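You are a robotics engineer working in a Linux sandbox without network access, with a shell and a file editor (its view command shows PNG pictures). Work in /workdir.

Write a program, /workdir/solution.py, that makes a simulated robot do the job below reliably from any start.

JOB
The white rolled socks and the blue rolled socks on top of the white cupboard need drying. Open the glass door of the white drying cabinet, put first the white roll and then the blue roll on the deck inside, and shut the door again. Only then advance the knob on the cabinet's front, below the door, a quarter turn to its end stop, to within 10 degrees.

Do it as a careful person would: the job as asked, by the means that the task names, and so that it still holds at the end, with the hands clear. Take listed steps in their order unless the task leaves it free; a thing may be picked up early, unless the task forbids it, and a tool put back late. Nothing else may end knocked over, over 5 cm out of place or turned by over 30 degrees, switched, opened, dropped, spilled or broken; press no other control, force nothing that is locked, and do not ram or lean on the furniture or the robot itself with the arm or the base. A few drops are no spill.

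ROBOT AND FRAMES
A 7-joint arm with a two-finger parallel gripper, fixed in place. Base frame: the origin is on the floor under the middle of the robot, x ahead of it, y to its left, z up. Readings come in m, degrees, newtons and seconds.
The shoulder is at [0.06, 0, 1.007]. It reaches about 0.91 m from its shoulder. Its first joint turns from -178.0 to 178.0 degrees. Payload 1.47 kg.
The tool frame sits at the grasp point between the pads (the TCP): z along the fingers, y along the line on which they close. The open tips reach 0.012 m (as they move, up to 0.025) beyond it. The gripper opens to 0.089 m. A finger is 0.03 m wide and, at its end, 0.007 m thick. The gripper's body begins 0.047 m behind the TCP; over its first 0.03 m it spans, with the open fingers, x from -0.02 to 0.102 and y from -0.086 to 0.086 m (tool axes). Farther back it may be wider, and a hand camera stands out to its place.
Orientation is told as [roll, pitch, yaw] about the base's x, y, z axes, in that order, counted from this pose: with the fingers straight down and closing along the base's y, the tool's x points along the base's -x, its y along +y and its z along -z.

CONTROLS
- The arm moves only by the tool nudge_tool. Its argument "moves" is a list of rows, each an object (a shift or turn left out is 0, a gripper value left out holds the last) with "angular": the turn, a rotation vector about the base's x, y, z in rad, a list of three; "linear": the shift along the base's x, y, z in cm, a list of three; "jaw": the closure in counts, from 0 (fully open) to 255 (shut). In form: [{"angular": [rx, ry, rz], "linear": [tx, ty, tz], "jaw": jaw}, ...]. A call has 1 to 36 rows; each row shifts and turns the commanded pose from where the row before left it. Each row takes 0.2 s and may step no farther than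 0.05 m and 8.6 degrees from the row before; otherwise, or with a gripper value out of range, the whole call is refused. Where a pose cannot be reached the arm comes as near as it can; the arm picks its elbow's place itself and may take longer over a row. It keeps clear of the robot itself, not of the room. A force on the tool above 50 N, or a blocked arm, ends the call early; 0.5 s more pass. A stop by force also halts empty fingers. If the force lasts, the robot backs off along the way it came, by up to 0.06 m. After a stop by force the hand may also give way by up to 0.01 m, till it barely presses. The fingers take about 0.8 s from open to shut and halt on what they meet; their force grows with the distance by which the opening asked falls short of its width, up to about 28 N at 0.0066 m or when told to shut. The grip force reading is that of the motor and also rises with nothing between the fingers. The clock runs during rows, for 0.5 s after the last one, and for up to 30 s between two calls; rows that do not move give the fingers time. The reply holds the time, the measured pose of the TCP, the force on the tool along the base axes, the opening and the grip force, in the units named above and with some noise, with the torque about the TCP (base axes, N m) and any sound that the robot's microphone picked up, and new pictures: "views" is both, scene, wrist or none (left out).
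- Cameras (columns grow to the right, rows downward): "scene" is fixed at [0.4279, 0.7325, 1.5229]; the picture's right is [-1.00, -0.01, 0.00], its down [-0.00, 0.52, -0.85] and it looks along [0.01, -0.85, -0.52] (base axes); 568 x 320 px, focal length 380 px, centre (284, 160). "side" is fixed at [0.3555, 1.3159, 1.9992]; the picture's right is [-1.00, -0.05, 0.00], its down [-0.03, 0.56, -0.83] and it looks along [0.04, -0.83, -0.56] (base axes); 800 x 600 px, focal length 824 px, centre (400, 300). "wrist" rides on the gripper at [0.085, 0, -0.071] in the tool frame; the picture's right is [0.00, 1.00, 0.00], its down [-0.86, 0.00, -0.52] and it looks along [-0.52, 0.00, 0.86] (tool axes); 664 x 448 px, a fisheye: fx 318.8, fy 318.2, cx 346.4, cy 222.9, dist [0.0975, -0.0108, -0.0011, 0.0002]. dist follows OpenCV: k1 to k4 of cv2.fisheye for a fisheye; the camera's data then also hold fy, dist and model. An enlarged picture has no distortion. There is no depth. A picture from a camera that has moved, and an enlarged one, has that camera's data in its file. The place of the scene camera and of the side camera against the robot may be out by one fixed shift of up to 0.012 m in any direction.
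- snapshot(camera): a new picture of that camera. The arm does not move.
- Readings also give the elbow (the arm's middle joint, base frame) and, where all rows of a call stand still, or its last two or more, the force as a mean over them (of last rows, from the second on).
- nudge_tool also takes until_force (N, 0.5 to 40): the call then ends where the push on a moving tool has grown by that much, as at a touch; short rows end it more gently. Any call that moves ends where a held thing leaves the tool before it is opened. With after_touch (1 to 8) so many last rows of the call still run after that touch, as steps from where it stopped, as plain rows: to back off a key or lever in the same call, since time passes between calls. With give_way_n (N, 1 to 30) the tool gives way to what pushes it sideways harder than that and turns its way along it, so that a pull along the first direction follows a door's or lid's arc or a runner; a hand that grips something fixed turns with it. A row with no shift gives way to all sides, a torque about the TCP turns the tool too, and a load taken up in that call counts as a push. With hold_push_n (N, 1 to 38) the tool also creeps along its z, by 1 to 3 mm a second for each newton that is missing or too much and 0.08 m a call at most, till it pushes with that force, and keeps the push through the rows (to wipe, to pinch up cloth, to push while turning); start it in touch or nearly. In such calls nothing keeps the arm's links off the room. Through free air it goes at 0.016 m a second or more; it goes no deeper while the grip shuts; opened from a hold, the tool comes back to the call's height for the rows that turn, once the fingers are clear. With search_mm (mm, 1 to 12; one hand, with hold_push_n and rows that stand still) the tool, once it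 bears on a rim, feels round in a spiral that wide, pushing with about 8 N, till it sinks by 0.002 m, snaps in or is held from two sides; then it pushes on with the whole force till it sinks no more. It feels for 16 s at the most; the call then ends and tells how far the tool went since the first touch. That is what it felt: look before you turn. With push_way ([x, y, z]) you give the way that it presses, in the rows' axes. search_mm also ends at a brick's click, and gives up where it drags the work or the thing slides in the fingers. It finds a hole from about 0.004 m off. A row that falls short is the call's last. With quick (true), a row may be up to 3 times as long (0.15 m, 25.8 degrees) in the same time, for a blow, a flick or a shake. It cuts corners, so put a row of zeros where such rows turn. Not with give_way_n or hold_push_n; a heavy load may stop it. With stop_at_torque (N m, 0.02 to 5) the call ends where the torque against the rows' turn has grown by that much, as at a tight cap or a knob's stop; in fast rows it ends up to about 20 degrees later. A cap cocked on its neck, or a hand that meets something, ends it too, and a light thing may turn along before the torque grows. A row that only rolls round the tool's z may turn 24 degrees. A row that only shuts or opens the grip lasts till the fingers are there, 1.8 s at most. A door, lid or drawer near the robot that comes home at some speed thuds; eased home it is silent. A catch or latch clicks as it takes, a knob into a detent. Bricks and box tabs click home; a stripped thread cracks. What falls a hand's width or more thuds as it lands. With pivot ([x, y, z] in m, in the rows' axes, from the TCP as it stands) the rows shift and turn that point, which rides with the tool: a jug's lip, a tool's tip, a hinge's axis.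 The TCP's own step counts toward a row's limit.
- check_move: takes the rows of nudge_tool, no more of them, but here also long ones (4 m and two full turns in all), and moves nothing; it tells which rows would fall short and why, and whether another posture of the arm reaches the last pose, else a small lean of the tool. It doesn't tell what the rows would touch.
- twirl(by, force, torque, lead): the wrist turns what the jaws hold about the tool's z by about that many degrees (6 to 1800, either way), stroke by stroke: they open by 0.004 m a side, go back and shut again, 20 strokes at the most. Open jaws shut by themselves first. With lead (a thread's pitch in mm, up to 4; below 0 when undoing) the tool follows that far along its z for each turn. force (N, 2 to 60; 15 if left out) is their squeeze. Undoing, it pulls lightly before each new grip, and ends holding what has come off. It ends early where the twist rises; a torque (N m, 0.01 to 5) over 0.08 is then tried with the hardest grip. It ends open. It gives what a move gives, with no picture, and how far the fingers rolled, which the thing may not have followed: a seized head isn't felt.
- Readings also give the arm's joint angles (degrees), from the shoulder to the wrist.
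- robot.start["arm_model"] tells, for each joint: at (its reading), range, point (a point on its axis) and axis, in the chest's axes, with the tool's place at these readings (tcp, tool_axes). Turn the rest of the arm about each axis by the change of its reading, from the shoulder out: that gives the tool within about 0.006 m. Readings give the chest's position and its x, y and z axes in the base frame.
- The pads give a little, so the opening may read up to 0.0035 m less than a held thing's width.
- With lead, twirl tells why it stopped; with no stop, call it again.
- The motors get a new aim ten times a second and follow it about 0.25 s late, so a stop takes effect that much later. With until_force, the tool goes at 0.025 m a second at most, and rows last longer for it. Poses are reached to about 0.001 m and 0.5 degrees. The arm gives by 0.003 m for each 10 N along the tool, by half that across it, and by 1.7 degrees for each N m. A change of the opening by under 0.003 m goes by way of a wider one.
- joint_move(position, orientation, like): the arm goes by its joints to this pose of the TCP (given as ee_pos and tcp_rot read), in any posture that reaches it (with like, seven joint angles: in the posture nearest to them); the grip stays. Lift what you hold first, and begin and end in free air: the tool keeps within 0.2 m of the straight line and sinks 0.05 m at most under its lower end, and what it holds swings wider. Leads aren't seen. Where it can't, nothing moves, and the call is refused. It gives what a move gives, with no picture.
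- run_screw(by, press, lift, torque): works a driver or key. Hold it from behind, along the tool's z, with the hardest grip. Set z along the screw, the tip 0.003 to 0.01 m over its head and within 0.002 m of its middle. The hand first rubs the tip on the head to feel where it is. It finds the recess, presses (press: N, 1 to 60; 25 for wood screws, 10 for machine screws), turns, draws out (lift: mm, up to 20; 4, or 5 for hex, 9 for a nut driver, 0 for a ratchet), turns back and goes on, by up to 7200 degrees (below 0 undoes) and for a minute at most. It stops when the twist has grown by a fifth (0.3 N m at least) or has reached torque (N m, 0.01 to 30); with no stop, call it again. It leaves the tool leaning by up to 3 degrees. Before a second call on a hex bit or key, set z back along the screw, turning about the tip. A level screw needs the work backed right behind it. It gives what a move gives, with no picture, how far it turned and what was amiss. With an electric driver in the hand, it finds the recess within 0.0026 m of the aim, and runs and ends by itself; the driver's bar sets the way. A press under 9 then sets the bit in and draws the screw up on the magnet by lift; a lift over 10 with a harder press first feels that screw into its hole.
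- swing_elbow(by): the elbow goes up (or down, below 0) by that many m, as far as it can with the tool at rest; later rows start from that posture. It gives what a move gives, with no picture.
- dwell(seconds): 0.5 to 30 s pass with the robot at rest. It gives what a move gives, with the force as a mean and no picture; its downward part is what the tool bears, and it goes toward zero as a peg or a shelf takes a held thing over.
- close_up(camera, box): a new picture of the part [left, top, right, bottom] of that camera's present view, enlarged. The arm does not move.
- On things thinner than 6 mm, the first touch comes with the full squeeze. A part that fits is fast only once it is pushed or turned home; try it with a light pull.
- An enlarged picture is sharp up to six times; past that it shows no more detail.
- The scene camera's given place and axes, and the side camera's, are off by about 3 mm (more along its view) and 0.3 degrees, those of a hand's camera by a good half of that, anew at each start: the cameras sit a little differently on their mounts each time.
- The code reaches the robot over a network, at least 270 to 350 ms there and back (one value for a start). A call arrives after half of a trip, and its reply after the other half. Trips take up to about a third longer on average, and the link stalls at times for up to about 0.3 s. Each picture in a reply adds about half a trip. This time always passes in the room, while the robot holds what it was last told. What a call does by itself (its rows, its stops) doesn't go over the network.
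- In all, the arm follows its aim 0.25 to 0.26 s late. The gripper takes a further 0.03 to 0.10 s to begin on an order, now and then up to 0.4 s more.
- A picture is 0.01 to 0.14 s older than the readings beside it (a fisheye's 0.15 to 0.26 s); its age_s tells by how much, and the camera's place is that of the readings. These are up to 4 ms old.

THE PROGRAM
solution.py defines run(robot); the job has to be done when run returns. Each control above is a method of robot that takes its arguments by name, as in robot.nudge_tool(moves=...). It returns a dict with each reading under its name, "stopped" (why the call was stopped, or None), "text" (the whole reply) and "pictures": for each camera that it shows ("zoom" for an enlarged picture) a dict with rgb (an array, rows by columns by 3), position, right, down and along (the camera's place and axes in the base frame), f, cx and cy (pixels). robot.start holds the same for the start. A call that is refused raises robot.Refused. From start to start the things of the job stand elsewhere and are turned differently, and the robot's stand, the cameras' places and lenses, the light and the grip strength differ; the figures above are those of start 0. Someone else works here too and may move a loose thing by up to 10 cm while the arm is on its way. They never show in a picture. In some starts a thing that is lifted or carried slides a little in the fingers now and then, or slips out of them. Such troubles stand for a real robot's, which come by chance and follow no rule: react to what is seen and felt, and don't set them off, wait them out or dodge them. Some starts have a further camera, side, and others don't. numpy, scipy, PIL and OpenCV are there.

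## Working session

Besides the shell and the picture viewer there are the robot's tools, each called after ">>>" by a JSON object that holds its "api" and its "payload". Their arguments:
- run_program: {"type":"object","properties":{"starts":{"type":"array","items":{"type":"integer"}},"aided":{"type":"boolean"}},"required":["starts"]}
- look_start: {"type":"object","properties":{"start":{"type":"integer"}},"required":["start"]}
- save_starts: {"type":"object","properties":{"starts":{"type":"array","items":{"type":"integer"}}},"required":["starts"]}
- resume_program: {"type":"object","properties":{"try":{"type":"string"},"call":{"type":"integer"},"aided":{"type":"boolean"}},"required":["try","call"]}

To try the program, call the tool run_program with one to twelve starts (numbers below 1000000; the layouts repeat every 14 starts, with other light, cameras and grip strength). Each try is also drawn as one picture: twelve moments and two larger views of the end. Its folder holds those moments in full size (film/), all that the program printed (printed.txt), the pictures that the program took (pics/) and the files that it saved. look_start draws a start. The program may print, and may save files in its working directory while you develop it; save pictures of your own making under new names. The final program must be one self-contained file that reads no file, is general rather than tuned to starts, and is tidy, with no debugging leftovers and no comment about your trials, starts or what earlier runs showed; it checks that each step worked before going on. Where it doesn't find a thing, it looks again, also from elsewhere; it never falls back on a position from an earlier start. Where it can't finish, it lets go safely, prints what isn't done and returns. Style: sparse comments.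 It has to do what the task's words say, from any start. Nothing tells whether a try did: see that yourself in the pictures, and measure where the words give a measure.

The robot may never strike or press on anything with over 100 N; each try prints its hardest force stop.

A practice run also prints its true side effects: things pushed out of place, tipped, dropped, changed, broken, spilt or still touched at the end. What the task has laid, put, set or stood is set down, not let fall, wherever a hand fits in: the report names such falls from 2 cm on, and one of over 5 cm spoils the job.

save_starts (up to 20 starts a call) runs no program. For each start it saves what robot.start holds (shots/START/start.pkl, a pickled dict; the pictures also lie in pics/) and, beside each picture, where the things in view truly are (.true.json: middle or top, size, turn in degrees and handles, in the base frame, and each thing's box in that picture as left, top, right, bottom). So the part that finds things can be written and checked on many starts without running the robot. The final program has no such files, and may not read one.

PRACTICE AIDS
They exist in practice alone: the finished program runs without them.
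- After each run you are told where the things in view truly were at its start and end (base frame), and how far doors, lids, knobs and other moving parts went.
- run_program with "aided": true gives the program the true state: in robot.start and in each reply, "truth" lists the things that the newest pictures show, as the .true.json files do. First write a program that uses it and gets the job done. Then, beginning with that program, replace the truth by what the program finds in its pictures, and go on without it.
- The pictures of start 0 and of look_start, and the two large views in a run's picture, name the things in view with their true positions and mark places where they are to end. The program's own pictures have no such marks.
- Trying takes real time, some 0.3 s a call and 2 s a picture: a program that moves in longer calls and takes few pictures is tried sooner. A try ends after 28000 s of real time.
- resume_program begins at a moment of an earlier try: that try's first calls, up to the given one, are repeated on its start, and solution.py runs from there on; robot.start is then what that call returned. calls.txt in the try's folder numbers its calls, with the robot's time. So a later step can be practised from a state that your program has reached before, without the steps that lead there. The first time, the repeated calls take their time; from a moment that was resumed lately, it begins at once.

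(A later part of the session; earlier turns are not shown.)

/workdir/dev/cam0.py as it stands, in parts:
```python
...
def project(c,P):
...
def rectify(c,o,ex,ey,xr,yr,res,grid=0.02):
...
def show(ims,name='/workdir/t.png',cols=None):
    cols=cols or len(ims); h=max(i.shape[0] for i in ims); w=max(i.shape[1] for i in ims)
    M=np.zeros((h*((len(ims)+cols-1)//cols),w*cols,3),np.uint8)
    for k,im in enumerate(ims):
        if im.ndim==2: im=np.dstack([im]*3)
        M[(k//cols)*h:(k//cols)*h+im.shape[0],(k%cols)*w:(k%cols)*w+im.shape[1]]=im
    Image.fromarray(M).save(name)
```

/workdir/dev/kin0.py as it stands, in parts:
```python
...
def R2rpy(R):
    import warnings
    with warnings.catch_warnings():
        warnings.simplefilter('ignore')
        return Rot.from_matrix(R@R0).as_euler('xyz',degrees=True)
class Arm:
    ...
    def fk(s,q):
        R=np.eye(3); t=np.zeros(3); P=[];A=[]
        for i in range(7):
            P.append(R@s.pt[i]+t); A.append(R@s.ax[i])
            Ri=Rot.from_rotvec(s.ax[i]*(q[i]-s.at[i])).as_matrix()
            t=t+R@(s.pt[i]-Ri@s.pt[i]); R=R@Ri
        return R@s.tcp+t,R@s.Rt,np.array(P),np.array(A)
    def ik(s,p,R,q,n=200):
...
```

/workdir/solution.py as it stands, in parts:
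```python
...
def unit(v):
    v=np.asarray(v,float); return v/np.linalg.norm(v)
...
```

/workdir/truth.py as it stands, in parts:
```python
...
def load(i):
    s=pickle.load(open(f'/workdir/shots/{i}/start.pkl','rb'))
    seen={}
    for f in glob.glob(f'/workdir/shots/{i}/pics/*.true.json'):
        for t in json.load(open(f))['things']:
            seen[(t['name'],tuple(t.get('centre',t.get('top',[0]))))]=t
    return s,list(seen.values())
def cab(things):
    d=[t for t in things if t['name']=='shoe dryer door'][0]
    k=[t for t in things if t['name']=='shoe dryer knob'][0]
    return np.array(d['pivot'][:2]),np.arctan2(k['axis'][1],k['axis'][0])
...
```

View /workdir/t.png

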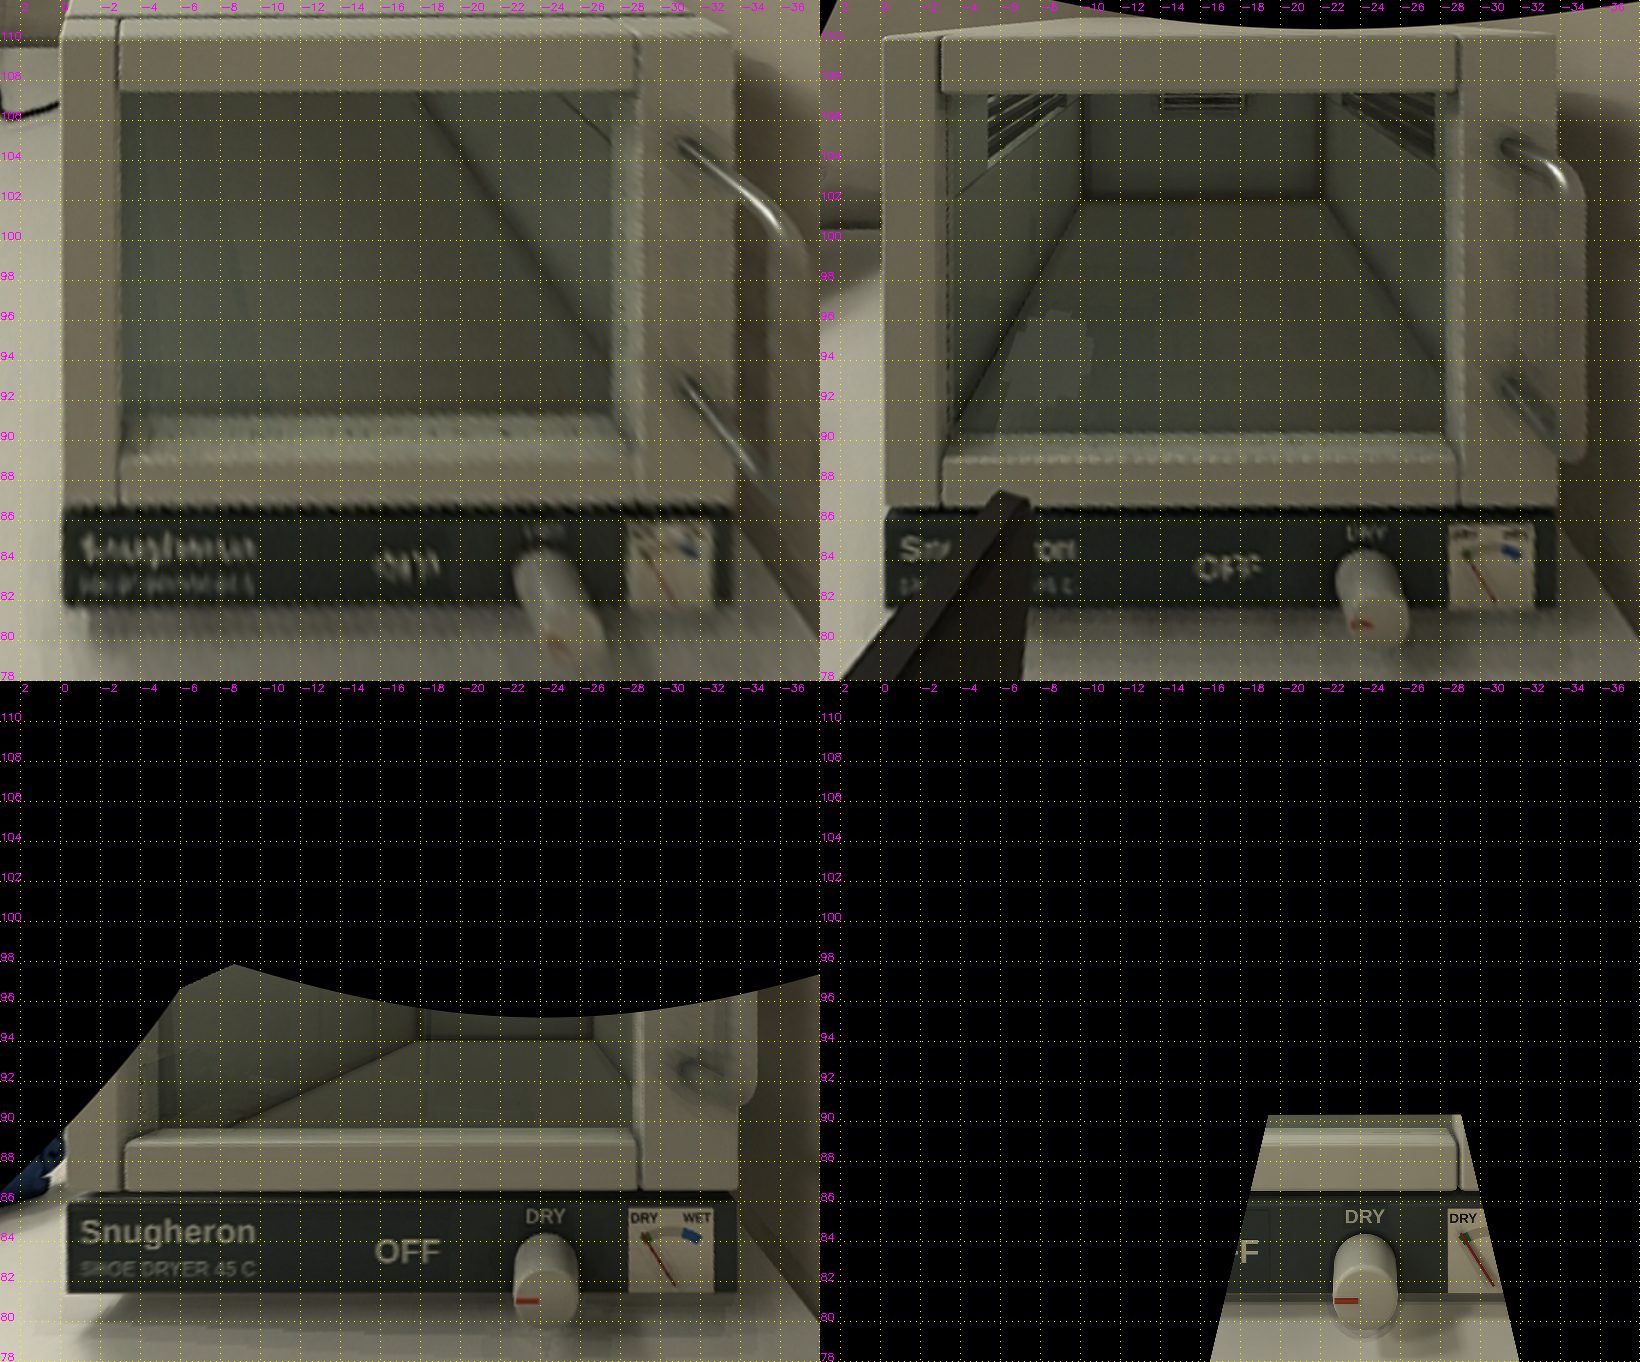

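```bash
cd /workdir/dev; python3 - <<'E'
import sys; sys.path.insert(0,'..')
from cam0 import *
from truth import *
ims=[]
for i,c in ((12,'side'),(13,'side'),(8,'wrist'),(0,'side')):
    s,th=load(i); p,a=cab(th)
    u=np.array([np.cos(a),np.sin(a),0]); v=np.array([-np.sin(a),np.cos(a),0])
    ims.append(rectify(s['pictures'][c],[*p,.8],v,u,(.85,-.55),(.5,-.2),.0015,.05))
show(ims,cols=2)
E
```

```text
(no output)
```

View /workdir/t.png

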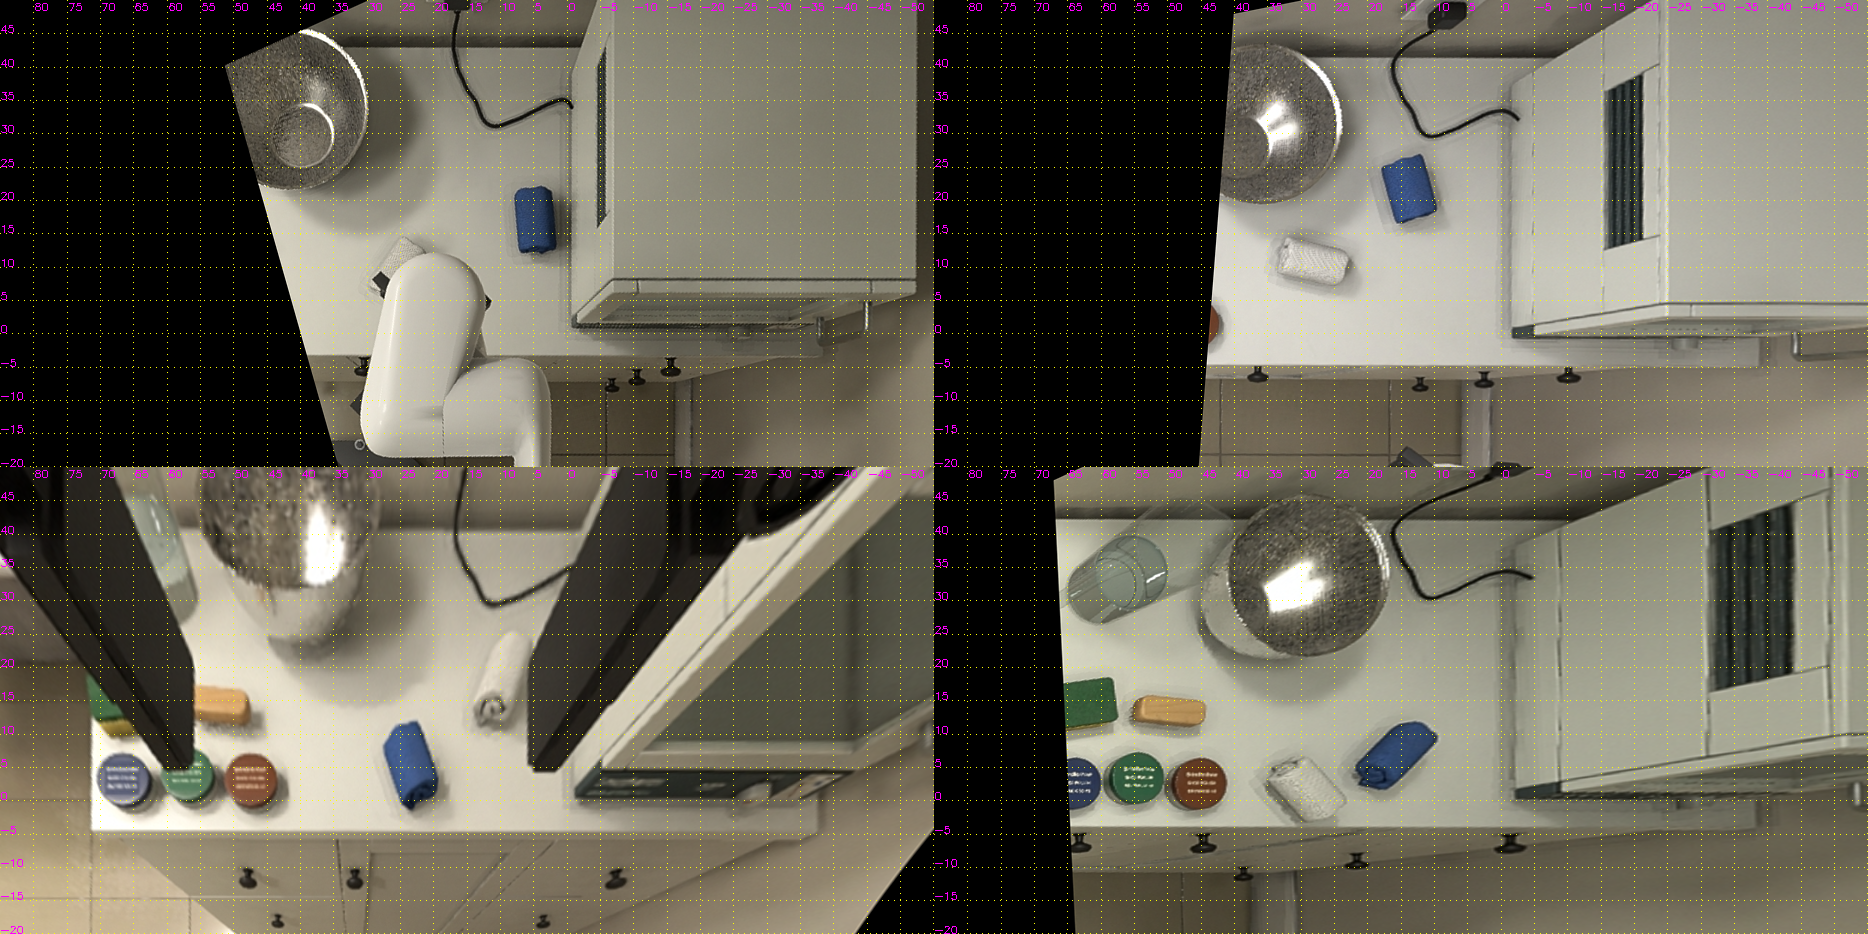

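```bash
cd /workdir/dev; python3 - <<'E'
import sys; sys.path.insert(0,'..')
from cam0 import *
from truth import *
ims=[]
for i,c in ((11,'wrist'),(7,'wrist'),(0,'wrist'),(0,'side')):
    s,th=load(i); p,a=cab(th)
    u=np.array([np.cos(a),np.sin(a),0]); v=np.array([-np.sin(a),np.cos(a),0])
    ims.append(rectify(s['pictures'][c],[*p,0],v,u,(.3,-.9),(.2,-.5),.0015,.05))
show(ims,cols=2)
E
```

```text
(no output)
```

View /workdir/t.png

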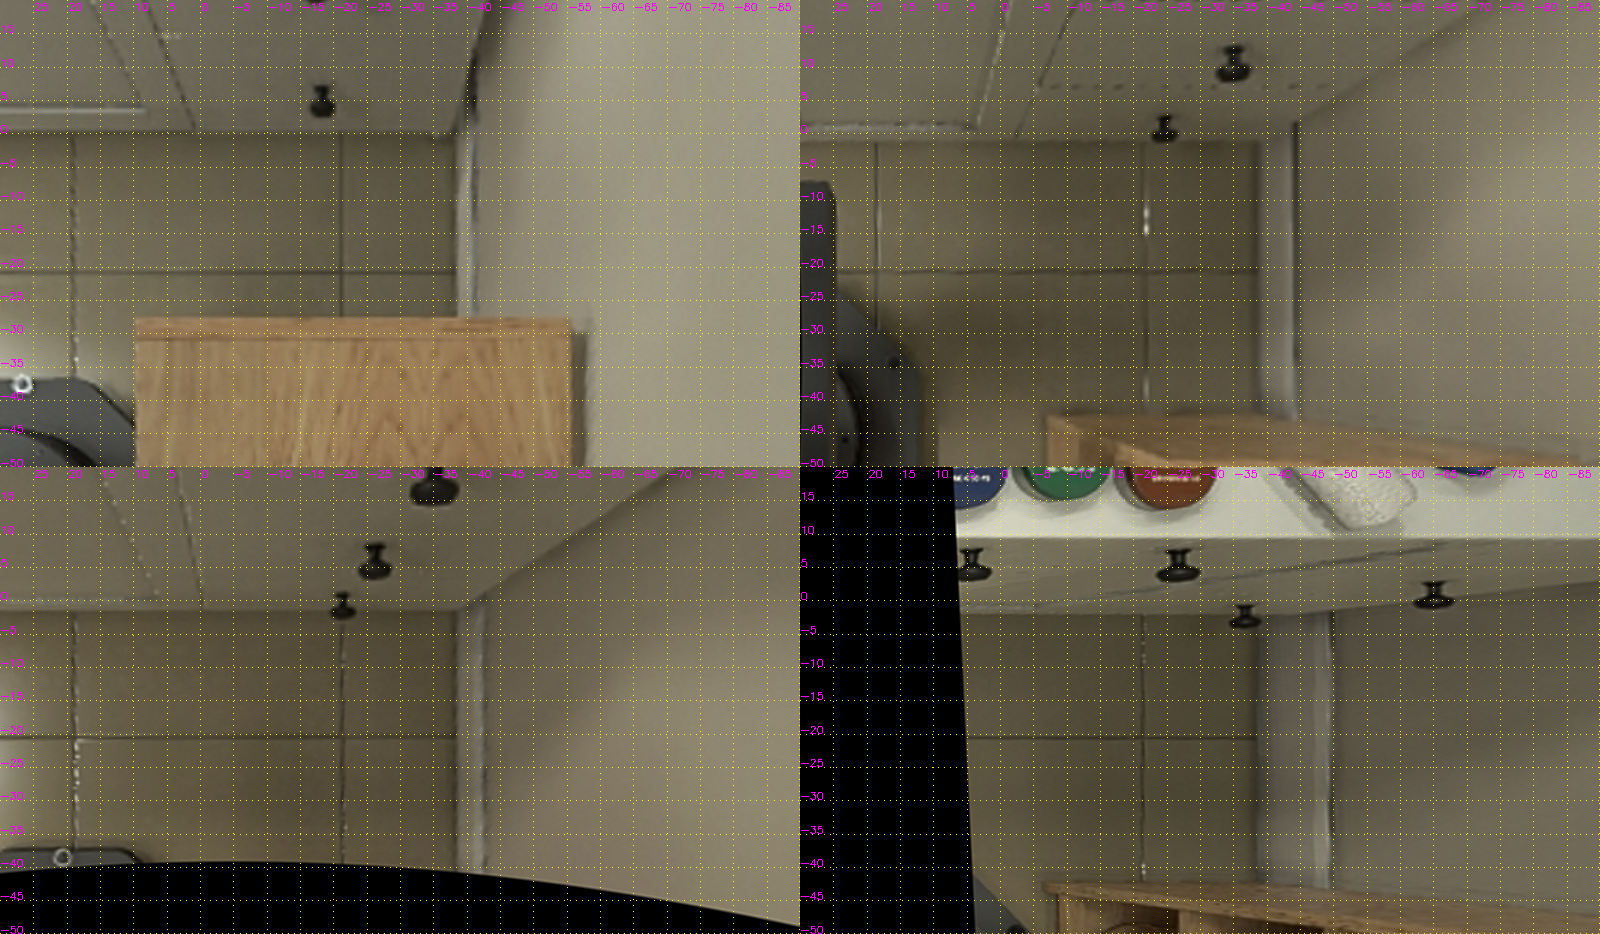

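```bash
cd /workdir/dev; cat > overlay.py <<'E'
import sys; sys.path.insert(0,'..')
from cam0 import *
from truth import *
from kin0 import *
PT=np.array([[.06,0,1.007],[.06,0,1.007],[.06,0,1.3],[.1125,0,1.3],[.035,0,1.6426],[.035,0,1.6426],[-.041,0,1.7396]])
AX=np.array([[0,0,1],[0,1,0],[0,0,1],[0,1,0],[0,0,1],[0,1,0],[0,0,1.]])
def frames(q):
    R=np.eye(3);t=np.zeros(3);F=[(R,t)]
    for i in range(7):
        Ri=Rot.from_rotvec(AX[i]*q[i]).as_matrix(); t=t+R@(PT[i]-Ri@PT[i]); R=R@Ri; F.append((R,t))
    return F
def draw(c,q,S,box=None,k=2):
    F=frames(np.radians(q)); im=cv2.resize(c['rgb'],None,fx=k,fy=k,interpolation=cv2.INTER_CUBIC)
    cols=[(255,255,255),(255,0,0),(0,200,0),(0,0,255),(255,0,255),(0,200,200),(255,128,0),(200,200,0)]
    pts=[]
    for l,x,y,z,r in S:
        P=F[l][0]@np.array([x,y,z])+F[l][1]; uv=project(c,P)*k; d=(P-c['position'])@c['along']
        cv2.circle(im,tuple((uv*16).astype(int)),int(16*k*r*c['f']/d),cols[l],1,cv2.LINE_AA,4); pts.append(uv)
    pts=np.array(pts); lo=np.maximum(pts.min(0)-40*k,0).astype(int); hi=(pts.max(0)+40*k).astype(int)
    return im[lo[1]:hi[1],lo[0]:hi[0]]
def chain(l,a,b,ra,rb,n): return [(l,*(np.array(a)+(np.array(b)-a)*t),ra+(rb-ra)*t) for t in np.linspace(0,1,n)]
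E
cat > ov1.py <<'E'
from overlay import *
S=chain(0,[.06,0,.78],[.06,0,.88],.05,.05,2)+chain(1,[.06,0,.93],[.06,0,1.007],.05,.055,2)
S+=chain(2,[.06,.075,1.007],[.06,.075,1.10],.052,.05,3)+chain(2,[.06,.03,1.14],[.06,0,1.18],.05,.047,2)
S+=chain(3,[.06,0,1.22],[.1125,-.06,1.3],.047,.047,3)
S+=chain(4,[.1125,0,1.3],[.045,0,1.36],.047,.047,3)+chain(4,[.035,0,1.40],[.035,0,1.45],.045,.045,2)
S+=chain(5,[.035,0,1.49],[.035,.06,1.58],.04,.035,3)+[(5,.035,.06,1.6426,.04)]
S+=chain(6,[.035,0,1.6426],[-.041,0,1.63],.045,.045,3)+chain(6,[-.041,0,1.67],[-.041,0,1.71],.045,.042,2)
S+=chain(7,[-.041,0,1.75],[-.041,0,1.82],.04,.04,3)
ims=[]
for i in (0,3,5,2,7,22):
    s,th=load(i); ims.append(draw(s['pictures']['side'],s['joint angles'],S,k=1.6))
show(ims,cols=3)
E
python3 ov1.py
```

```text
(no output)
```

View /workdir/t.png

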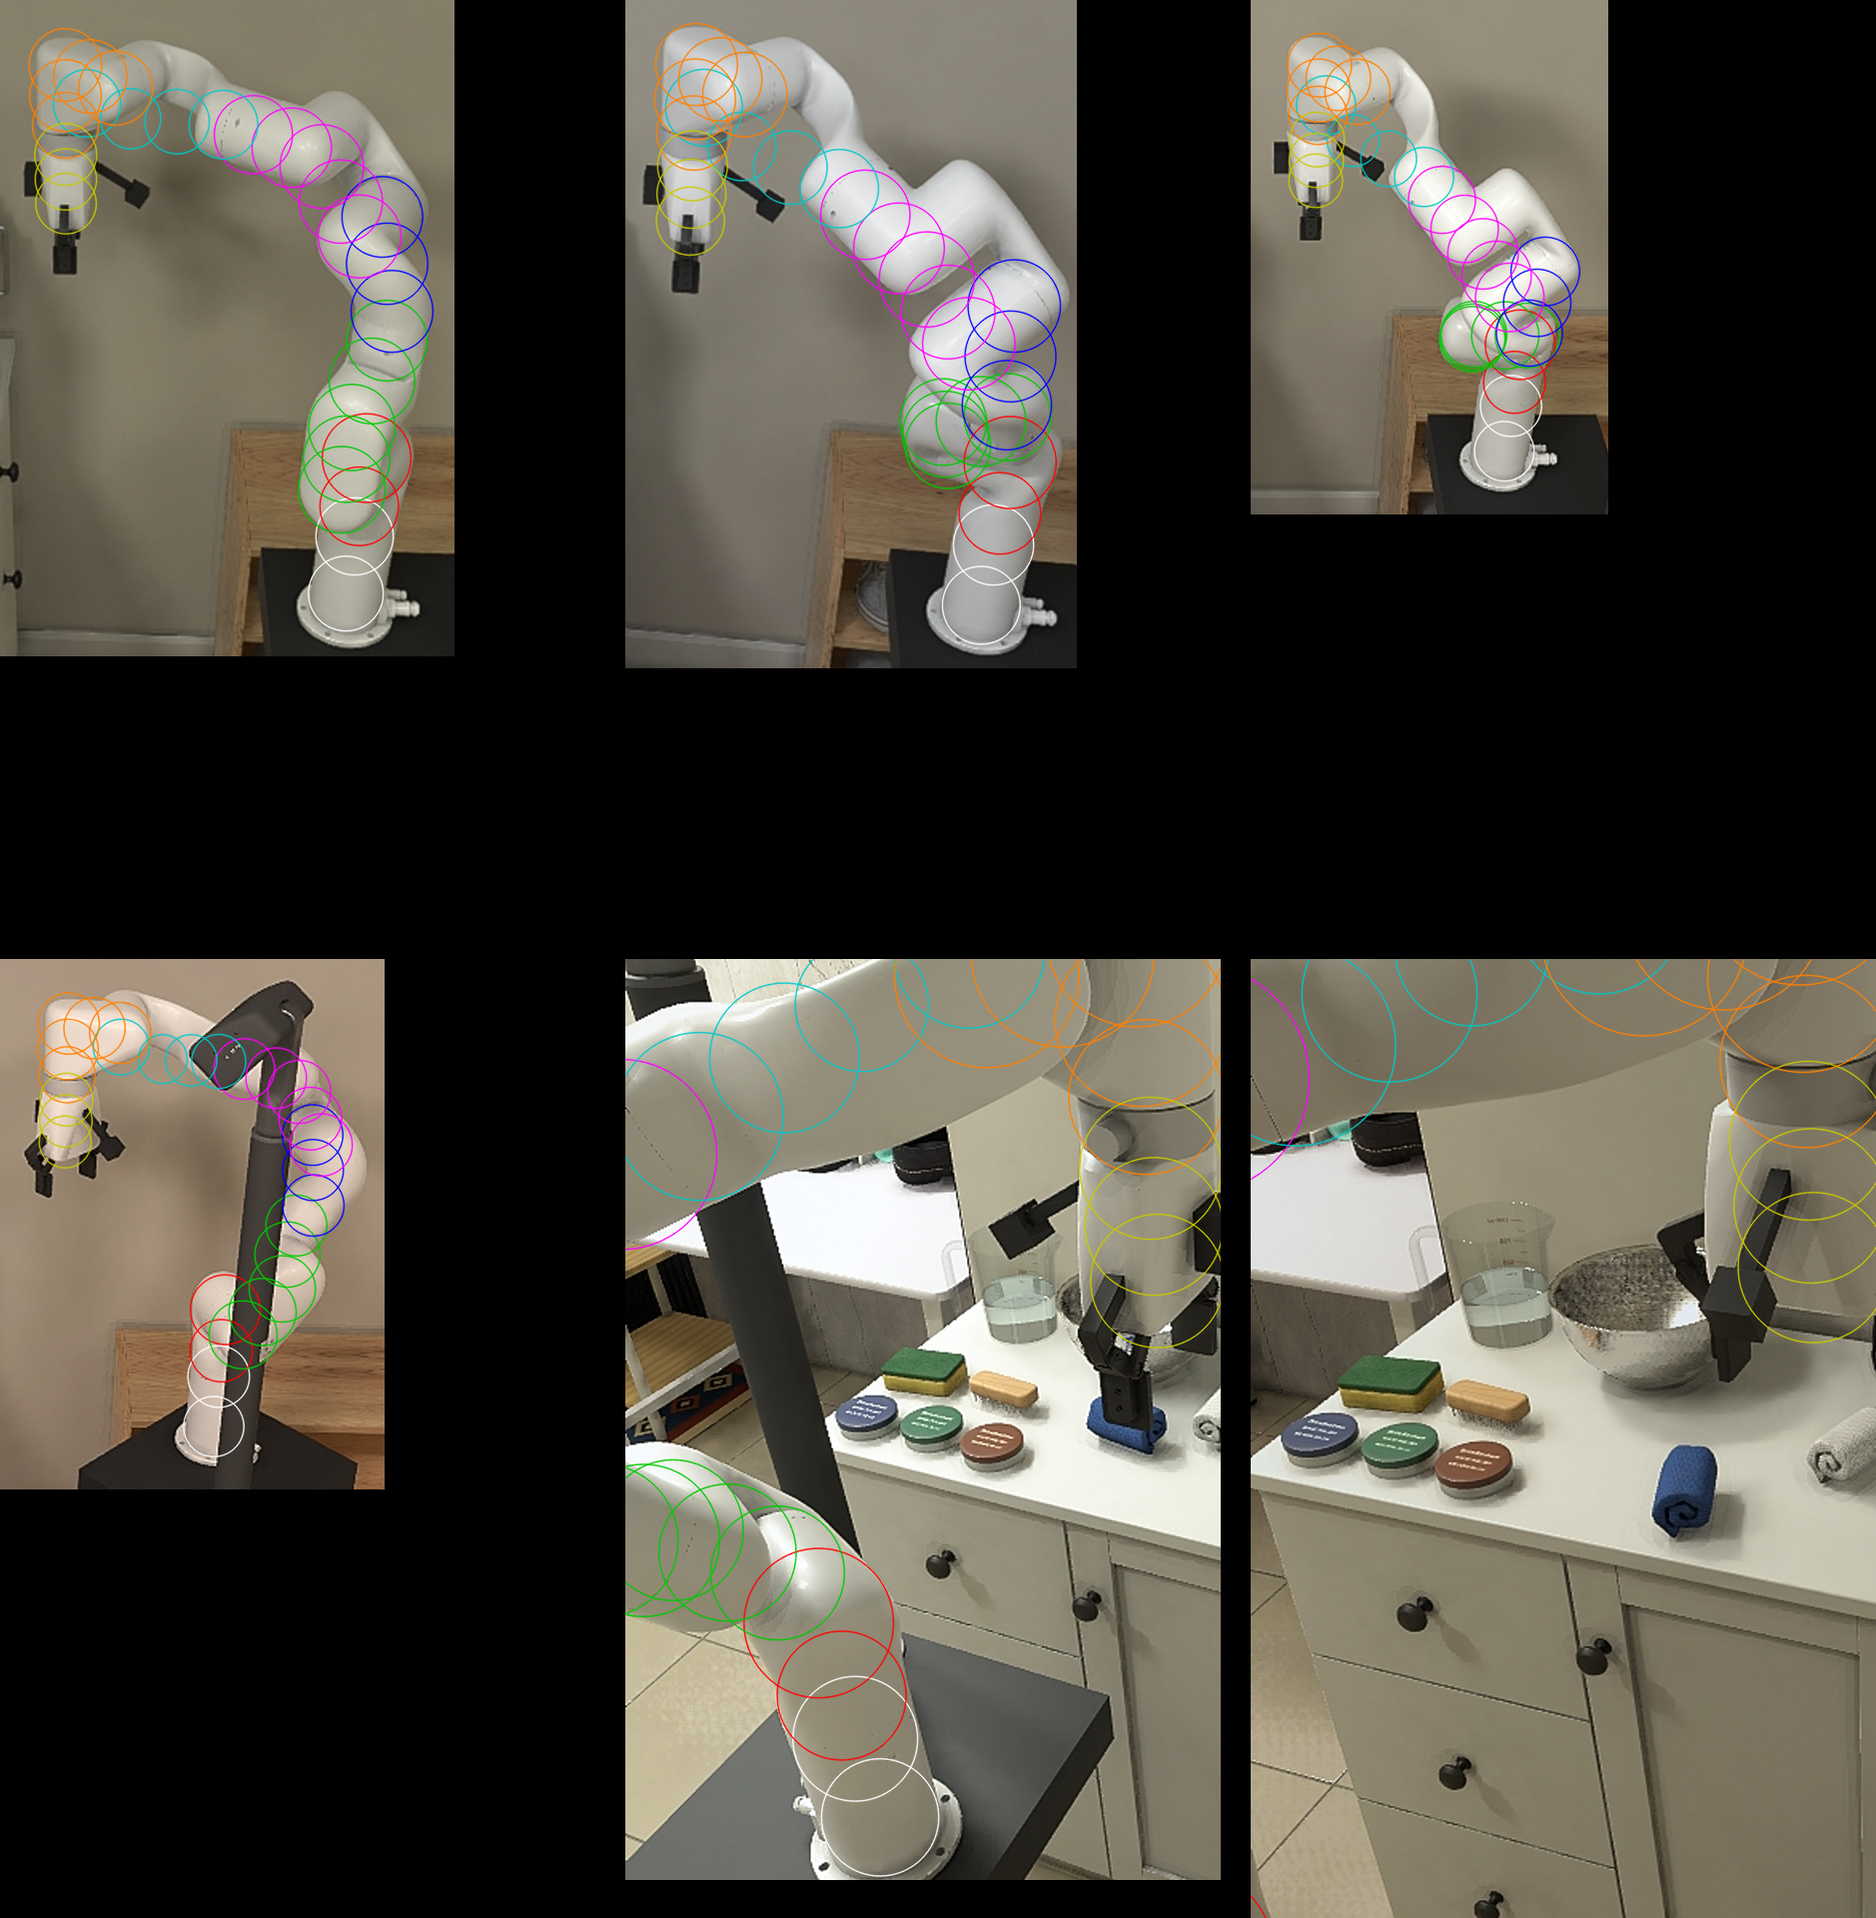

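```bash
cd /workdir; cat dev/kin0.py > solution.py; cat >> solution.py <<'E'

def clear(a,q):
    t,R,P,A=a.fk(q)
    pts=np.array([P[2],P[3],(P[3]+P[4])/2,P[4],P[6],t,t+R@[.085,0,-.07]])
    if (pts[:,1]<-.43).any() or (pts[:,1]>.4).any() or (pts[:,0]>.75).any() or (pts[:,2]<.93).any() or (pts[:,2]>1.56).any(): return False
    if ((pts[:,0]>.42)&(pts[:,2]<1.24)&(pts[:,1]<-.05)).any(): return False
    if (np.hypot(pts[:,0]+.15,pts[:,1]-.17)<.2).any(): return False
    if (np.hypot(pts[3:,0]-.06,pts[3:,1])<.2).any(): return False
    return True
def run(robot):
    a=Arm(robot.start); rng=np.random.default_rng(1)
    q=np.radians(robot.start['joint angles']); out=[]
    n=0
    while n<90:
        qn=q+rng.normal(0,1,7)*np.radians([35,25,45,25,60,45,70])
        if (qn<a.lim[:,0]+.1).any() or (qn>a.lim[:,1]-.1).any() or qn[3]<.5 or qn[3]>2.5: continue
        if not clear(a,qn) or not all(clear(a,q+(qn-q)*s) for s in np.linspace(0.1,1,12)): continue
        t,R,_,_=a.fk(qn)
        try:
            r=robot.joint_move(position=list(t),orientation=list(R2rpy(R)),like=list(np.degrees(qn)))
        except robot.Refused as e:
            print('refused',np.degrees(q).round(0),np.degrees(qn).round(0),e); continue
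        q=np.radians(r['joint angles']); print(n,np.degrees(qn).round(0),np.degrees(q-qn).round(1),r['stopped'],r['time']); n+=1
        robot.nudge_tool(moves=[{'jaw':0}])
        r=robot.snapshot(camera='side'); r2=robot.nudge_tool(moves=[{'jaw':0}],views='scene')
        out.append((r2['joint angles'],r['pictures']['side'],r2['pictures']['scene']))
    pickle.dump(out,open('carve.pkl','wb'))
E
```

```text
(no output)
```

>>> {"api": "run_program", "payload": {"starts": [0], "aided": true}}

```text
start 0: the simulator could not run this start; take another
```

```bash
cd /workdir; ls runs; cat runs/*_start0/printed.txt | tail -130 | cut -c1-230
```

```text
003_start0
004_start0
time: 8.8
ee_pos: [0.3796, -0.2495, 1.1495]
tcp_rot: [-0.1, 59.8, 159.9]
force: [1.2, -0.2, -0.2]
torque: [0.02, 0.01, 0.01]
gripper_width: 0.0886
grip_force: 0.1
joint angles: [-24.4, -52.0, -15.5, 155.0, 17.4, 19.3, -34.1]
elbow: [-0.1282, 0.0714, 1.227]
chest position: [0.0, 0.0001, 1.0069]
chest axes: [[1.0, 0.0, 0.0], [0.0, 1.0, 0.0], [0.0, 0.0, 1.0]]
time: 11.7
ee_pos: [0.38, -0.2496, 1.1498]
tcp_rot: [-0.1, 59.9, 159.8]
force: [1.2, -0.1, -0.1]
mean force: [-0.22, 0.04, 0.08]
torque: [0.02, -0.01, -0.02]
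gripper_width: 0.0886
grip_force: 0.0
joint angles: [-24.3, -51.9, -15.6, 155.0, 17.4, 19.2, -34.1]
elbow: [-0.1264, 0.0693, 1.227]
joints allow a turn about the tool's z of: [140.0, -200.0]
chest position: [0.0, 0.0001, 1.0069]
chest axes: [[1.0, 0.0, 0.0], [0.0, 1.0, 0.0], [0.0, 0.0, 1.0]]
time: 13.7
ee_pos: [0.3802, -0.2504, 1.1503]
tcp_rot: [-0.2, 59.9, 159.8]
force: [-0.4, 0.0, -0.2]
torque: [0.01, 0.02, -0.03]
gripper_width: 0.0886
grip_force: 0.1
joint angles: [-24.1, -51.8, -15.7, 154.9, 17.2, 19.2, -33.9]
elbow: [-0.1313, 0.0673, 1.2292]
joints allow a turn about the tool's z of: [140.0, -200.0]
chest position: [0.0, 0.0001, 1.0069]
chest axes: [[1.0, 0.0, 0.0], [0.0, 1.0, 0.0], [0.0, 0.0, 1.0]]
taken
JM want [-63.7  17.   -9.  138.2 -63.1 -69.7  23.7] [ 0.42 -0.37  1.02]
time: 17.5
ee_pos: [0.42, -0.3698, 1.0199]
tcp_rot: [0.3, 79.9, 165.4]
force: [-0.5, 0.2, -0.7]
torque: [0.02, -0.01, 0.0]
gripper_width: 0.0886
grip_force: 0.1
joint angles: [-61.7, 17.2, -11.1, 138.1, -63.1, -70.1, 24.1]
elbow: [0.117, -0.1234, 1.2726]
chest position: [0.0, 0.0, 1.0069]
chest axes: [[1.0, 0.0, 0.0], [0.0, 1.0, 0.0], [0.0, 0.0, 1.0]]
time: 20.4
ee_pos: [0.4202, -0.37, 1.02]
tcp_rot: [0.6, 79.9, 165.7]
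force: [-0.3, -0.7, 0.3]
mean force: [-0.14, -0.12, 0.07]
torque: [-0.03, -0.04, 0.01]
gripper_width: 0.0886
grip_force: 0.1
joint angles: [-61.7, 17.2, -11.2, 138.0, -63.1, -70.1, 24.1]
elbow: [0.117, -0.1234, 1.2726]
joints allow a turn about the tool's z of: [150.0, -200.0]
chest position: [0.0, 0.0001, 1.0069]
chest axes: [[1.0, 0.0, 0.0], [0.0, 1.0, 0.0], [0.0, 0.0, 1.0]]
time: 22.4
ee_pos: [0.4199, -0.3695, 1.0204]
tcp_rot: [0.6, 79.9, 165.8]
force: [-0.2, -0.3, 0.1]
torque: [-0.02, 0.01, -0.03]
gripper_width: 0.0886
grip_force: 0.1
joint angles: [-61.6, 17.1, -11.3, 138.0, -63.2, -70.2, 24.2]
elbow: [0.117, -0.1234, 1.2726]
joints allow a turn about the tool's z of: [150.0, -200.0]
chest position: [0.0, 0.0001, 1.0069]
chest axes: [[1.0, 0.0, 0.0], [0.0, 1.0, 0.0], [0.0, 0.0, 1.0]]
taken
JM want [-60.8  57.4 -10.9  91.6 -73.8 -72.7  34. ] [ 0.5   -0.443  0.87 ]
time: 25.5
ee_pos: [0.4998, -0.4435, 0.8697]
tcp_rot: [0.2, 75.2, -179.8]
force: [0.1, 0.4, 0.0]
torque: [0.04, 0.03, 0.04]
gripper_width: 0.0886
grip_force: 0.0
joint angles: [-61.4, 57.6, -10.2, 91.3, -74.2, -72.6, 33.7]
elbow: [0.1844, -0.2434, 1.1199]
chest position: [0.0001, 0.0, 1.0069]
chest axes: [[1.0, 0.0, 0.0], [0.0, 1.0, 0.0001], [0.0, -0.0001, 1.0]]
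time: 28.4
ee_pos: [0.4997, -0.4431, 0.8701]
tcp_rot: [0.1, 75.2, -179.9]
force: [0.6, 0.0, -0.6]
mean force: [-0.18, -0.05, 0.13]
torque: [0.02, -0.02, -0.03]
gripper_width: 0.0886
grip_force: 0.1
joint angles: [-61.3, 57.4, -10.2, 91.6, -74.1, -72.5, 33.7]
elbow: [0.1855, -0.245, 1.1184]
joints allow a turn about the tool's z of: [140.0, -220.0]
chest position: [0.0, 0.0001, 1.0069]
chest axes: [[1.0, 0.0, 0.0], [0.0, 1.0, 0.0], [0.0, 0.0, 1.0]]
time: 30.4
ee_pos: [0.4999, -0.4428, 0.8697]
tcp_rot: [0.1, 75.2, -179.8]
force: [0.1, 0.7, -0.5]
torque: [-0.03, -0.01, -0.03]
gripper_width: 0.0886
grip_force: 0.0
joint angles: [-61.4, 57.5, -10.1, 91.5, -74.2, -72.5, 33.7]
elbow: [0.1814, -0.2424, 1.123]
joints allow a turn about the tool's z of: [140.0, -220.0]
chest position: [0.0, 0.0001, 1.0069]
chest axes: [[1.0, 0.0, 0.0], [0.0, 1.0, 0.0], [0.0, 0.0, 1.0]]
taken
3.16 times; it has an f, cx and cy of its own
{'position': array([ 0.4533, -0.4424,  0.9705]), 'right': array([ 6.e-04, -1.e+00,  3.e-04]), 'down': array([-7.189e-01, -6.000e-04, -6.952e-01]), 'along': array([ 6.952e-01,  2.000e-04, -7.189e-01]), 'f': 1006.9, 'cx': 333.2, 'cy
50 0.072 0.1 33.8
100 0.0539 0.1 35.2
150 0.0365 0.0 36.5
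200 0.0189 0.1 37.9
255 0.0 22.5 39.2
0 0.0887 0.1 41.0
{'stopped': None, 'text': 'would fall short: row 1 (row 1: the arm is stretched; short by 0.313 m and 0.0 degrees; no clear posture reaches the last pose from here)', 'would fall short': 'row 1 (row 1: the arm is stretched; short 
0 [  0.   7. -39. 106. -30. 133.  72.] [-3.  -0.3  3.2  0.  -0.2  0.2  0.4] None 2.4
1 [ 30.   6. -92.  98. -27. 146.   4.] [ 1.   0.1 -0.9  0.1 -0.  -0.2 -0.3] None 7.6
2 [ -21.    4. -113.  117.  -15.   72.  -80.] [-0.6 -0.1  0.8 -0.2 -0.1  0.2  0.2] None 13.1
3 [   9.   20. -141.  117.   11.   93.  -19.] [-3.2  0.9  2.6 -0.2  0.9  0.3 -1.1] None 18.1
4 [  -1.   43. -137.  117.  -31.  115.  -92.] [-0.1 -0.1  0.1 -0.1  0.1  0.2  0.1] None 23.5
5 [  16.   26. -148.  103.  -39.   62. -123.] [-2.6  0.4  1.8 -0.4  1.3  0.1 -0.6] None 28.4
6 [   7.   18. -143.   95.    8.   48. -133.] [-1.5  0.1  1.1 -0.2  0.6  0.2 -0.3] None 33.2
7 [ -19.  -10. -138.   91.   20.  -24.   -7.] [-16.2 -27.4  56.9 -13.3  28.3 -16.  -70.3] None 38.8
```

```bash
cd /workdir; ls runs/004_start0 runs/004_start0/pics | head -80 | tr '\n' ' '; tail -3 runs/004_start0/calls.txt; timeout 60 python3 - <<'E'
import sys; sys.path.insert(0,'/workdir')
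from solution import *
np.set_printoptions(precision=3,suppress=True)
a=Arm(pickle.load(open('shots/0/start.pkl','rb')))
q6=np.radians(np.array([7,18,-143,95,8,48,-133.])); want=np.radians([-19,-10,-138,91,20,-24,-7.]); got=want+np.radians([-16.2,-27.4,56.9,-13.3,28.3,-16,-70.3])
print('end posture clear for my sampler:',clear(a,got), a.fk(got)[2].round(2), a.fk(got)[0])
for name,g in (('want',want),('got',got)):
    T=np.array([a.fk(q6+(g-q6)*s)[0] for s in np.linspace(0,1,21)]); d=unit(T[-1]-T[0]); r=T-T[0]
    print(name,'max off line',np.linalg.norm(r-np.outer(r@d,d),axis=1).max(),'sink',min(T[0,2],T[-1,2])-T[:,2].min(),T[0],T[-1])
E
```

```text
runs/004_start0: pics printed.txt solution.py  runs/004_start0/pics: 000_scene.json 000_scene.png 000_side.json 000_side.png 000_wrist.json 000_wrist.png 003_side.json 003_side.png 004_scene.json 004_scene.png 007_side.json 007_side.png 008_scene.json 008_scene.png 011_side.json 011_side.png 012_scene.json 012_scene.png 015_side.json 015_side.png 016_scene.json 016_scene.png 019_side.json 019_side.png 020_scene.json 020_scene.png 023_side.json 023_side.png 024_scene.json 024_scene.png 027_side.json 027_side.png 028_scene.json 028_scene.png 031_side.json 031_side.png 032_scene.json 032_scene.png end posture clear for my sampler: False [[ 0.06  0.    1.01]
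 [ 0.06  0.    1.01]
 [-0.09  0.1   1.24]
 [-0.11  0.06  1.24]
 [-0.33 -0.17  1.39]
 [-0.33 -0.17  1.39]
 [-0.44 -0.12  1.41]] [-0.586 -0.152  1.441]
want max off line 0.07557113515637355 sink 0.0 [-0.284 -0.427  1.335] [-0.588 -0.151  1.436]
got max off line 0.14183306489700148 sink 0.0 [-0.284 -0.427  1.335] [-0.586 -0.152  1.441]tail: cannot open 'runs/004_start0/calls.txt' for reading: No such file or directory
```

```bash
cd /workdir; cat > dev/watchdog.py <<'E'
import threading, os, sys, time
def watchdog(seconds):
    def bite():
        import traceback
        for f in sys._current_frames().values(): print(''.join(traceback.format_stack(f)[-4:]))
        print('WATCHDOG',flush=True); os._exit(3)
    t=threading.Timer(seconds,bite); t.daemon=True; t.start(); return t
E
cat dev/kin0.py dev/watchdog.py > solution.py; cat >> solution.py <<'E'

def clear(a,q):
    t,R,P,A=a.fk(q)
    pts=np.array([P[2],P[3],(P[3]+P[4])/2,P[4],P[6],t,t+R@[.085,0,-.07]])
    if (pts[:,1]<-.43).any() or (pts[:,1]>.4).any() or (pts[:,0]>.75).any() or (pts[:,2]<.93).any() or (pts[:,2]>1.56).any(): return False
    if ((pts[:,0]>.42)&(pts[:,2]<1.24)&(pts[:,1]<-.05)).any(): return False
    if (np.hypot(pts[:,0]+.15,pts[:,1]-.17)<.2).any(): return False
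    if (np.hypot(pts[3:,0]-.06,pts[3:,1])<.2).any() or (pts[3:,0]<.05).any(): return False
    return True
def run(robot):
    wd=watchdog(600); t0=time.time()
    a=Arm(robot.start); rng=np.random.default_rng(2)
    q=np.radians(robot.start['joint angles']); out=[]; jlog=[]; nlog=[]
    home=np.radians([0,-20,0,100,0,90,0.])
    for n in range(70):
        if time.time()-t0>450: break
        for k in range(1500):
            qn=q+rng.normal(0,1,7)*np.radians([35,25,45,25,60,45,70])*rng.uniform(.2,1)
            if (qn<a.lim[:,0]+.1).any() or (qn>a.lim[:,1]-.1).any() or qn[3]<.5 or qn[3]>2.6: continue
            if clear(a,qn) and all(clear(a,q+(qn-q)*s) for s in np.linspace(0.3,1,8)): break
        else: qn=home
        t,R,_,_=a.fk(qn)
        try:
            r=robot.joint_move(position=list(t),orientation=list(R2rpy(R)),like=list(np.degrees(qn)))
        except robot.Refused as e:
            print('refused',np.degrees(q).round(0),np.degrees(qn).round(0),e); continue
        jlog.append((q,qn,np.radians(r['joint angles'])))
        q=np.radians(r['joint angles']); print(n,np.degrees(qn).round(0),np.degrees(q-qn).round(1),r['stopped'],r['time'],round(time.time()-t0))
        if n%2==0:
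            r2=robot.nudge_tool(moves=[{'jaw':0}],views='scene'); r=robot.snapshot(camera='side')
            out.append((r2['joint angles'],r['pictures']['side'],r2['pictures']['scene'])); q=np.radians(r2['joint angles'])
        else:
            for k in range(200):
                d=rng.normal(0,.08,3); w=rng.normal(0,.3,3); t,R,_,_=a.fk(q); qq=q; ok=True
                for s in np.linspace(.1,1,10):
                    qq=a.ik(t+d*s,Rot.from_rotvec(w*s).as_matrix()@R,qq,30)
                    if qq is None or not clear(a,qq): ok=False; break
                if ok: break
            if not ok: continue
            r=robot.nudge_tool(moves=[{'linear':list(d*10),'angular':list(w/10)}]*10)
            g=np.radians(r['joint angles']); nlog.append((q,d,w,g)); print('   nudge',np.degrees(g-q).round(0),np.degrees(g-qq).round(1),r['stopped'],r['time']); q=g
    pickle.dump(out,open('carve.pkl','wb')); pickle.dump((jlog,nlog),open('logs.pkl','wb')); wd.cancel()
E
```

```text
(no output)
```

>>> {"api": "run_program", "payload": {"starts": [0], "aided": true}}

```text
start 0: the program ran to its end; ended at 277 s after 170 calls; force stops 0; side effects: none; picture: runs/005_start0/film.png
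truly, at the start (base frame, m): shoe dryer door middle [0.601, -0.382, 0.985], turned to 0.0 degrees (shut 0.0, open 110.0); rolled socks middle [0.603, 0.128, 0.83], turned 43.0 degrees; rolled socks middle [0.657, -0.002, 0.83], turned -45.0 degrees; shoe dryer knob middle [0.586, -0.443, 0.829], turned to 0.0 degrees (shut 0.0, open 90.0); shoe drying cabinet middle [0.782, -0.37, 0.951], turned -90.0 degrees
truly, at the end (base frame, m): shoe dryer door middle [0.601, -0.382, 0.985], turned to 0.0 degrees (shut 0.0, open 110.0); rolled socks middle [0.603, 0.128, 0.83], turned 43.0 degrees; rolled socks middle [0.657, -0.002, 0.83], turned -45.0 degrees; shoe dryer knob middle [0.586, -0.443, 0.829], turned to 0.0 degrees (shut 0.0, open 90.0); brown polish lid middle [0.615, 0.271, 0.819], turned -90.0 degrees; brown shoe polish tin middle [0.615, 0.271, 0.81], turned -90.0 degrees
truly, parts that move: shoe dryer door turns from 0 (shut) to 110 (open) degrees: 0 at the start, 0 to 0 on the way, 0 at the end; shoe dryer knob turns from 0 (shut) to 90 (open) degrees: 0 at the start, 0 to 0 on the way, 0 at the end; top left shoe care cupboard drawer slides from 0 (shut) to 348 (open) mm: 0 at the start, 0 to 0 on the way, 0 at the end
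3] None 214.9 158
53 [ 45. -17. -24. 100.  57. 133. -12.] [-1.6  0.1  1.2 -0.2 -0.   0.3 -0.3] None 218.3 162
   nudge [  1.  20.  -4. -10.  -9.   3. -51.] [-1.1  0.3  0.9 -0.1  0.2  0.2 -0.1] None 221.1
54 [ 34.   2. -29. 101.  25. 141. -95.] [ 2.2  0.  -2.3  0.2  0.1  0.1 -0.3] None 222.8 165
55 [ 39.   4. -42. 103.  25. 148. -95.] [-6.8 -0.6  7.   0.2  0.3 -0.4  0.9] None 225.8 169
   nudge [  3.  20.  -4. -23. -31.  13.  -5.] [ 6.1  1.8 -8.   0.2 -1.4 -0.1 -4.9] None 228.9
56 [  24.   35.   -9.   76.  -20.  165. -138.] [-1.2 -0.   1.5 -0.   0.8  0.2  1.5] None 230.7 172
refused [  23.   35.   -7.   76.  -19.  165. -136.] [  41.   24.  -28.   62.  -29.  162. -163.] it found no way there; nothing moved
58 [  18.   16.   -7.   75.  -34.  159. -147.] [-3.3  0.   4.1 -0.3  0.3  0.6  1.3] None 234.4 176
59 [  25.    5.   -3.   70.    5.  168. -138.] [-3.  -0.   3.3 -0.1  0.4  0.   1. ] None 238.1 180
   nudge [  7.  -2.  10.   9. -15. -26. -11.] [-0.4  0.3  0.4 -0.2 -0.   0.1 -0.3] None 241.0
60 [  20.    3.    7.   68.  -17.   80. -144.] [ 2.2  0.4 -2.3 -0.6  0.1  0.5 -0.2] None 243.2 184
61 [  30.   10.    2.   67.  -24.   75. -142.] [-3.8  0.1  4.6 -0.1 -1.   0.5  0.7] None 246.4 187
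   nudge [ 13.  -1.   3.  -7. -20.  40.  16.] [-0.5 -0.5  0.5  0.6 -0.1 -0.5 -0.2] None 249.3
62 [  42.    9.   -2.   52.  -46.  148. -164.] [-7.   0.   9.  -0.2 -1.3  0.6  1.1] None 251.1 189
63 [  15.   18.   13.   48.  -57.  116. -161.] [ 0.9  0.2 -1.4 -0.3  0.4  0.1 -0.3] None 254.5 193
   nudge [ -0. -10.  -2.   2.   0.  14.  -2.] [-0.1 -0.5 -0.2  0.6  0.5 -0.4  0.5] None 257.4
refused [  16.    8.   10.   49.  -56.  130. -163.] [  29.    8.   26.   73. -109.  120. -164.] it found no way there; nothing moved
65 [  20.   14.   -4.   57.  -43.  103. -146.] [-0.1  0.5  0.1 -0.7 -0.2  0.6  0. ] None 259.3 196
   nudge [ 14. -11.   8.  30. -24.  12.  38.] [-0.8 -0.4  1.   0.3 -0.2 -0.2 -0.2] None 262.2
66 [  19.    2.   25.   96.  -42.  134. -120.] [ 17.4  -0.3 -17.7   0.5   0.1  -0.6  -0.3] None 263.8 199
67 [ 35.  13.  18. 109. -37. 145. -95.] [-0.7 -0.1  0.9  0.3 -0.2  0.  -0.1] None 267.1 202
   nudge [ -2.  22.   0.  -8.   0. -15.  -3.] [-0.3  0.4  0.3 -0.5  0.1  0.5  0.5] None 270.0
68 [  31.   23.   22.  101.  -51.  127. -106.] [ 0.7 -0.2 -1.  -0.   0.3 -0.2 -0.1] None 271.3 205
69 [  29.   21.   22.  102.  -51.  141. -102.] [-0.3 -0.2  0.3  0.3 -0.  -0.1 -0.1] None 274.4 208
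   nudge [ -2.  -9.  -1.   8. -45. -17. -40.] [ 0.8  0.1 -0.8 -0.2  0.1  0.1 -0.1] None 277.2
```

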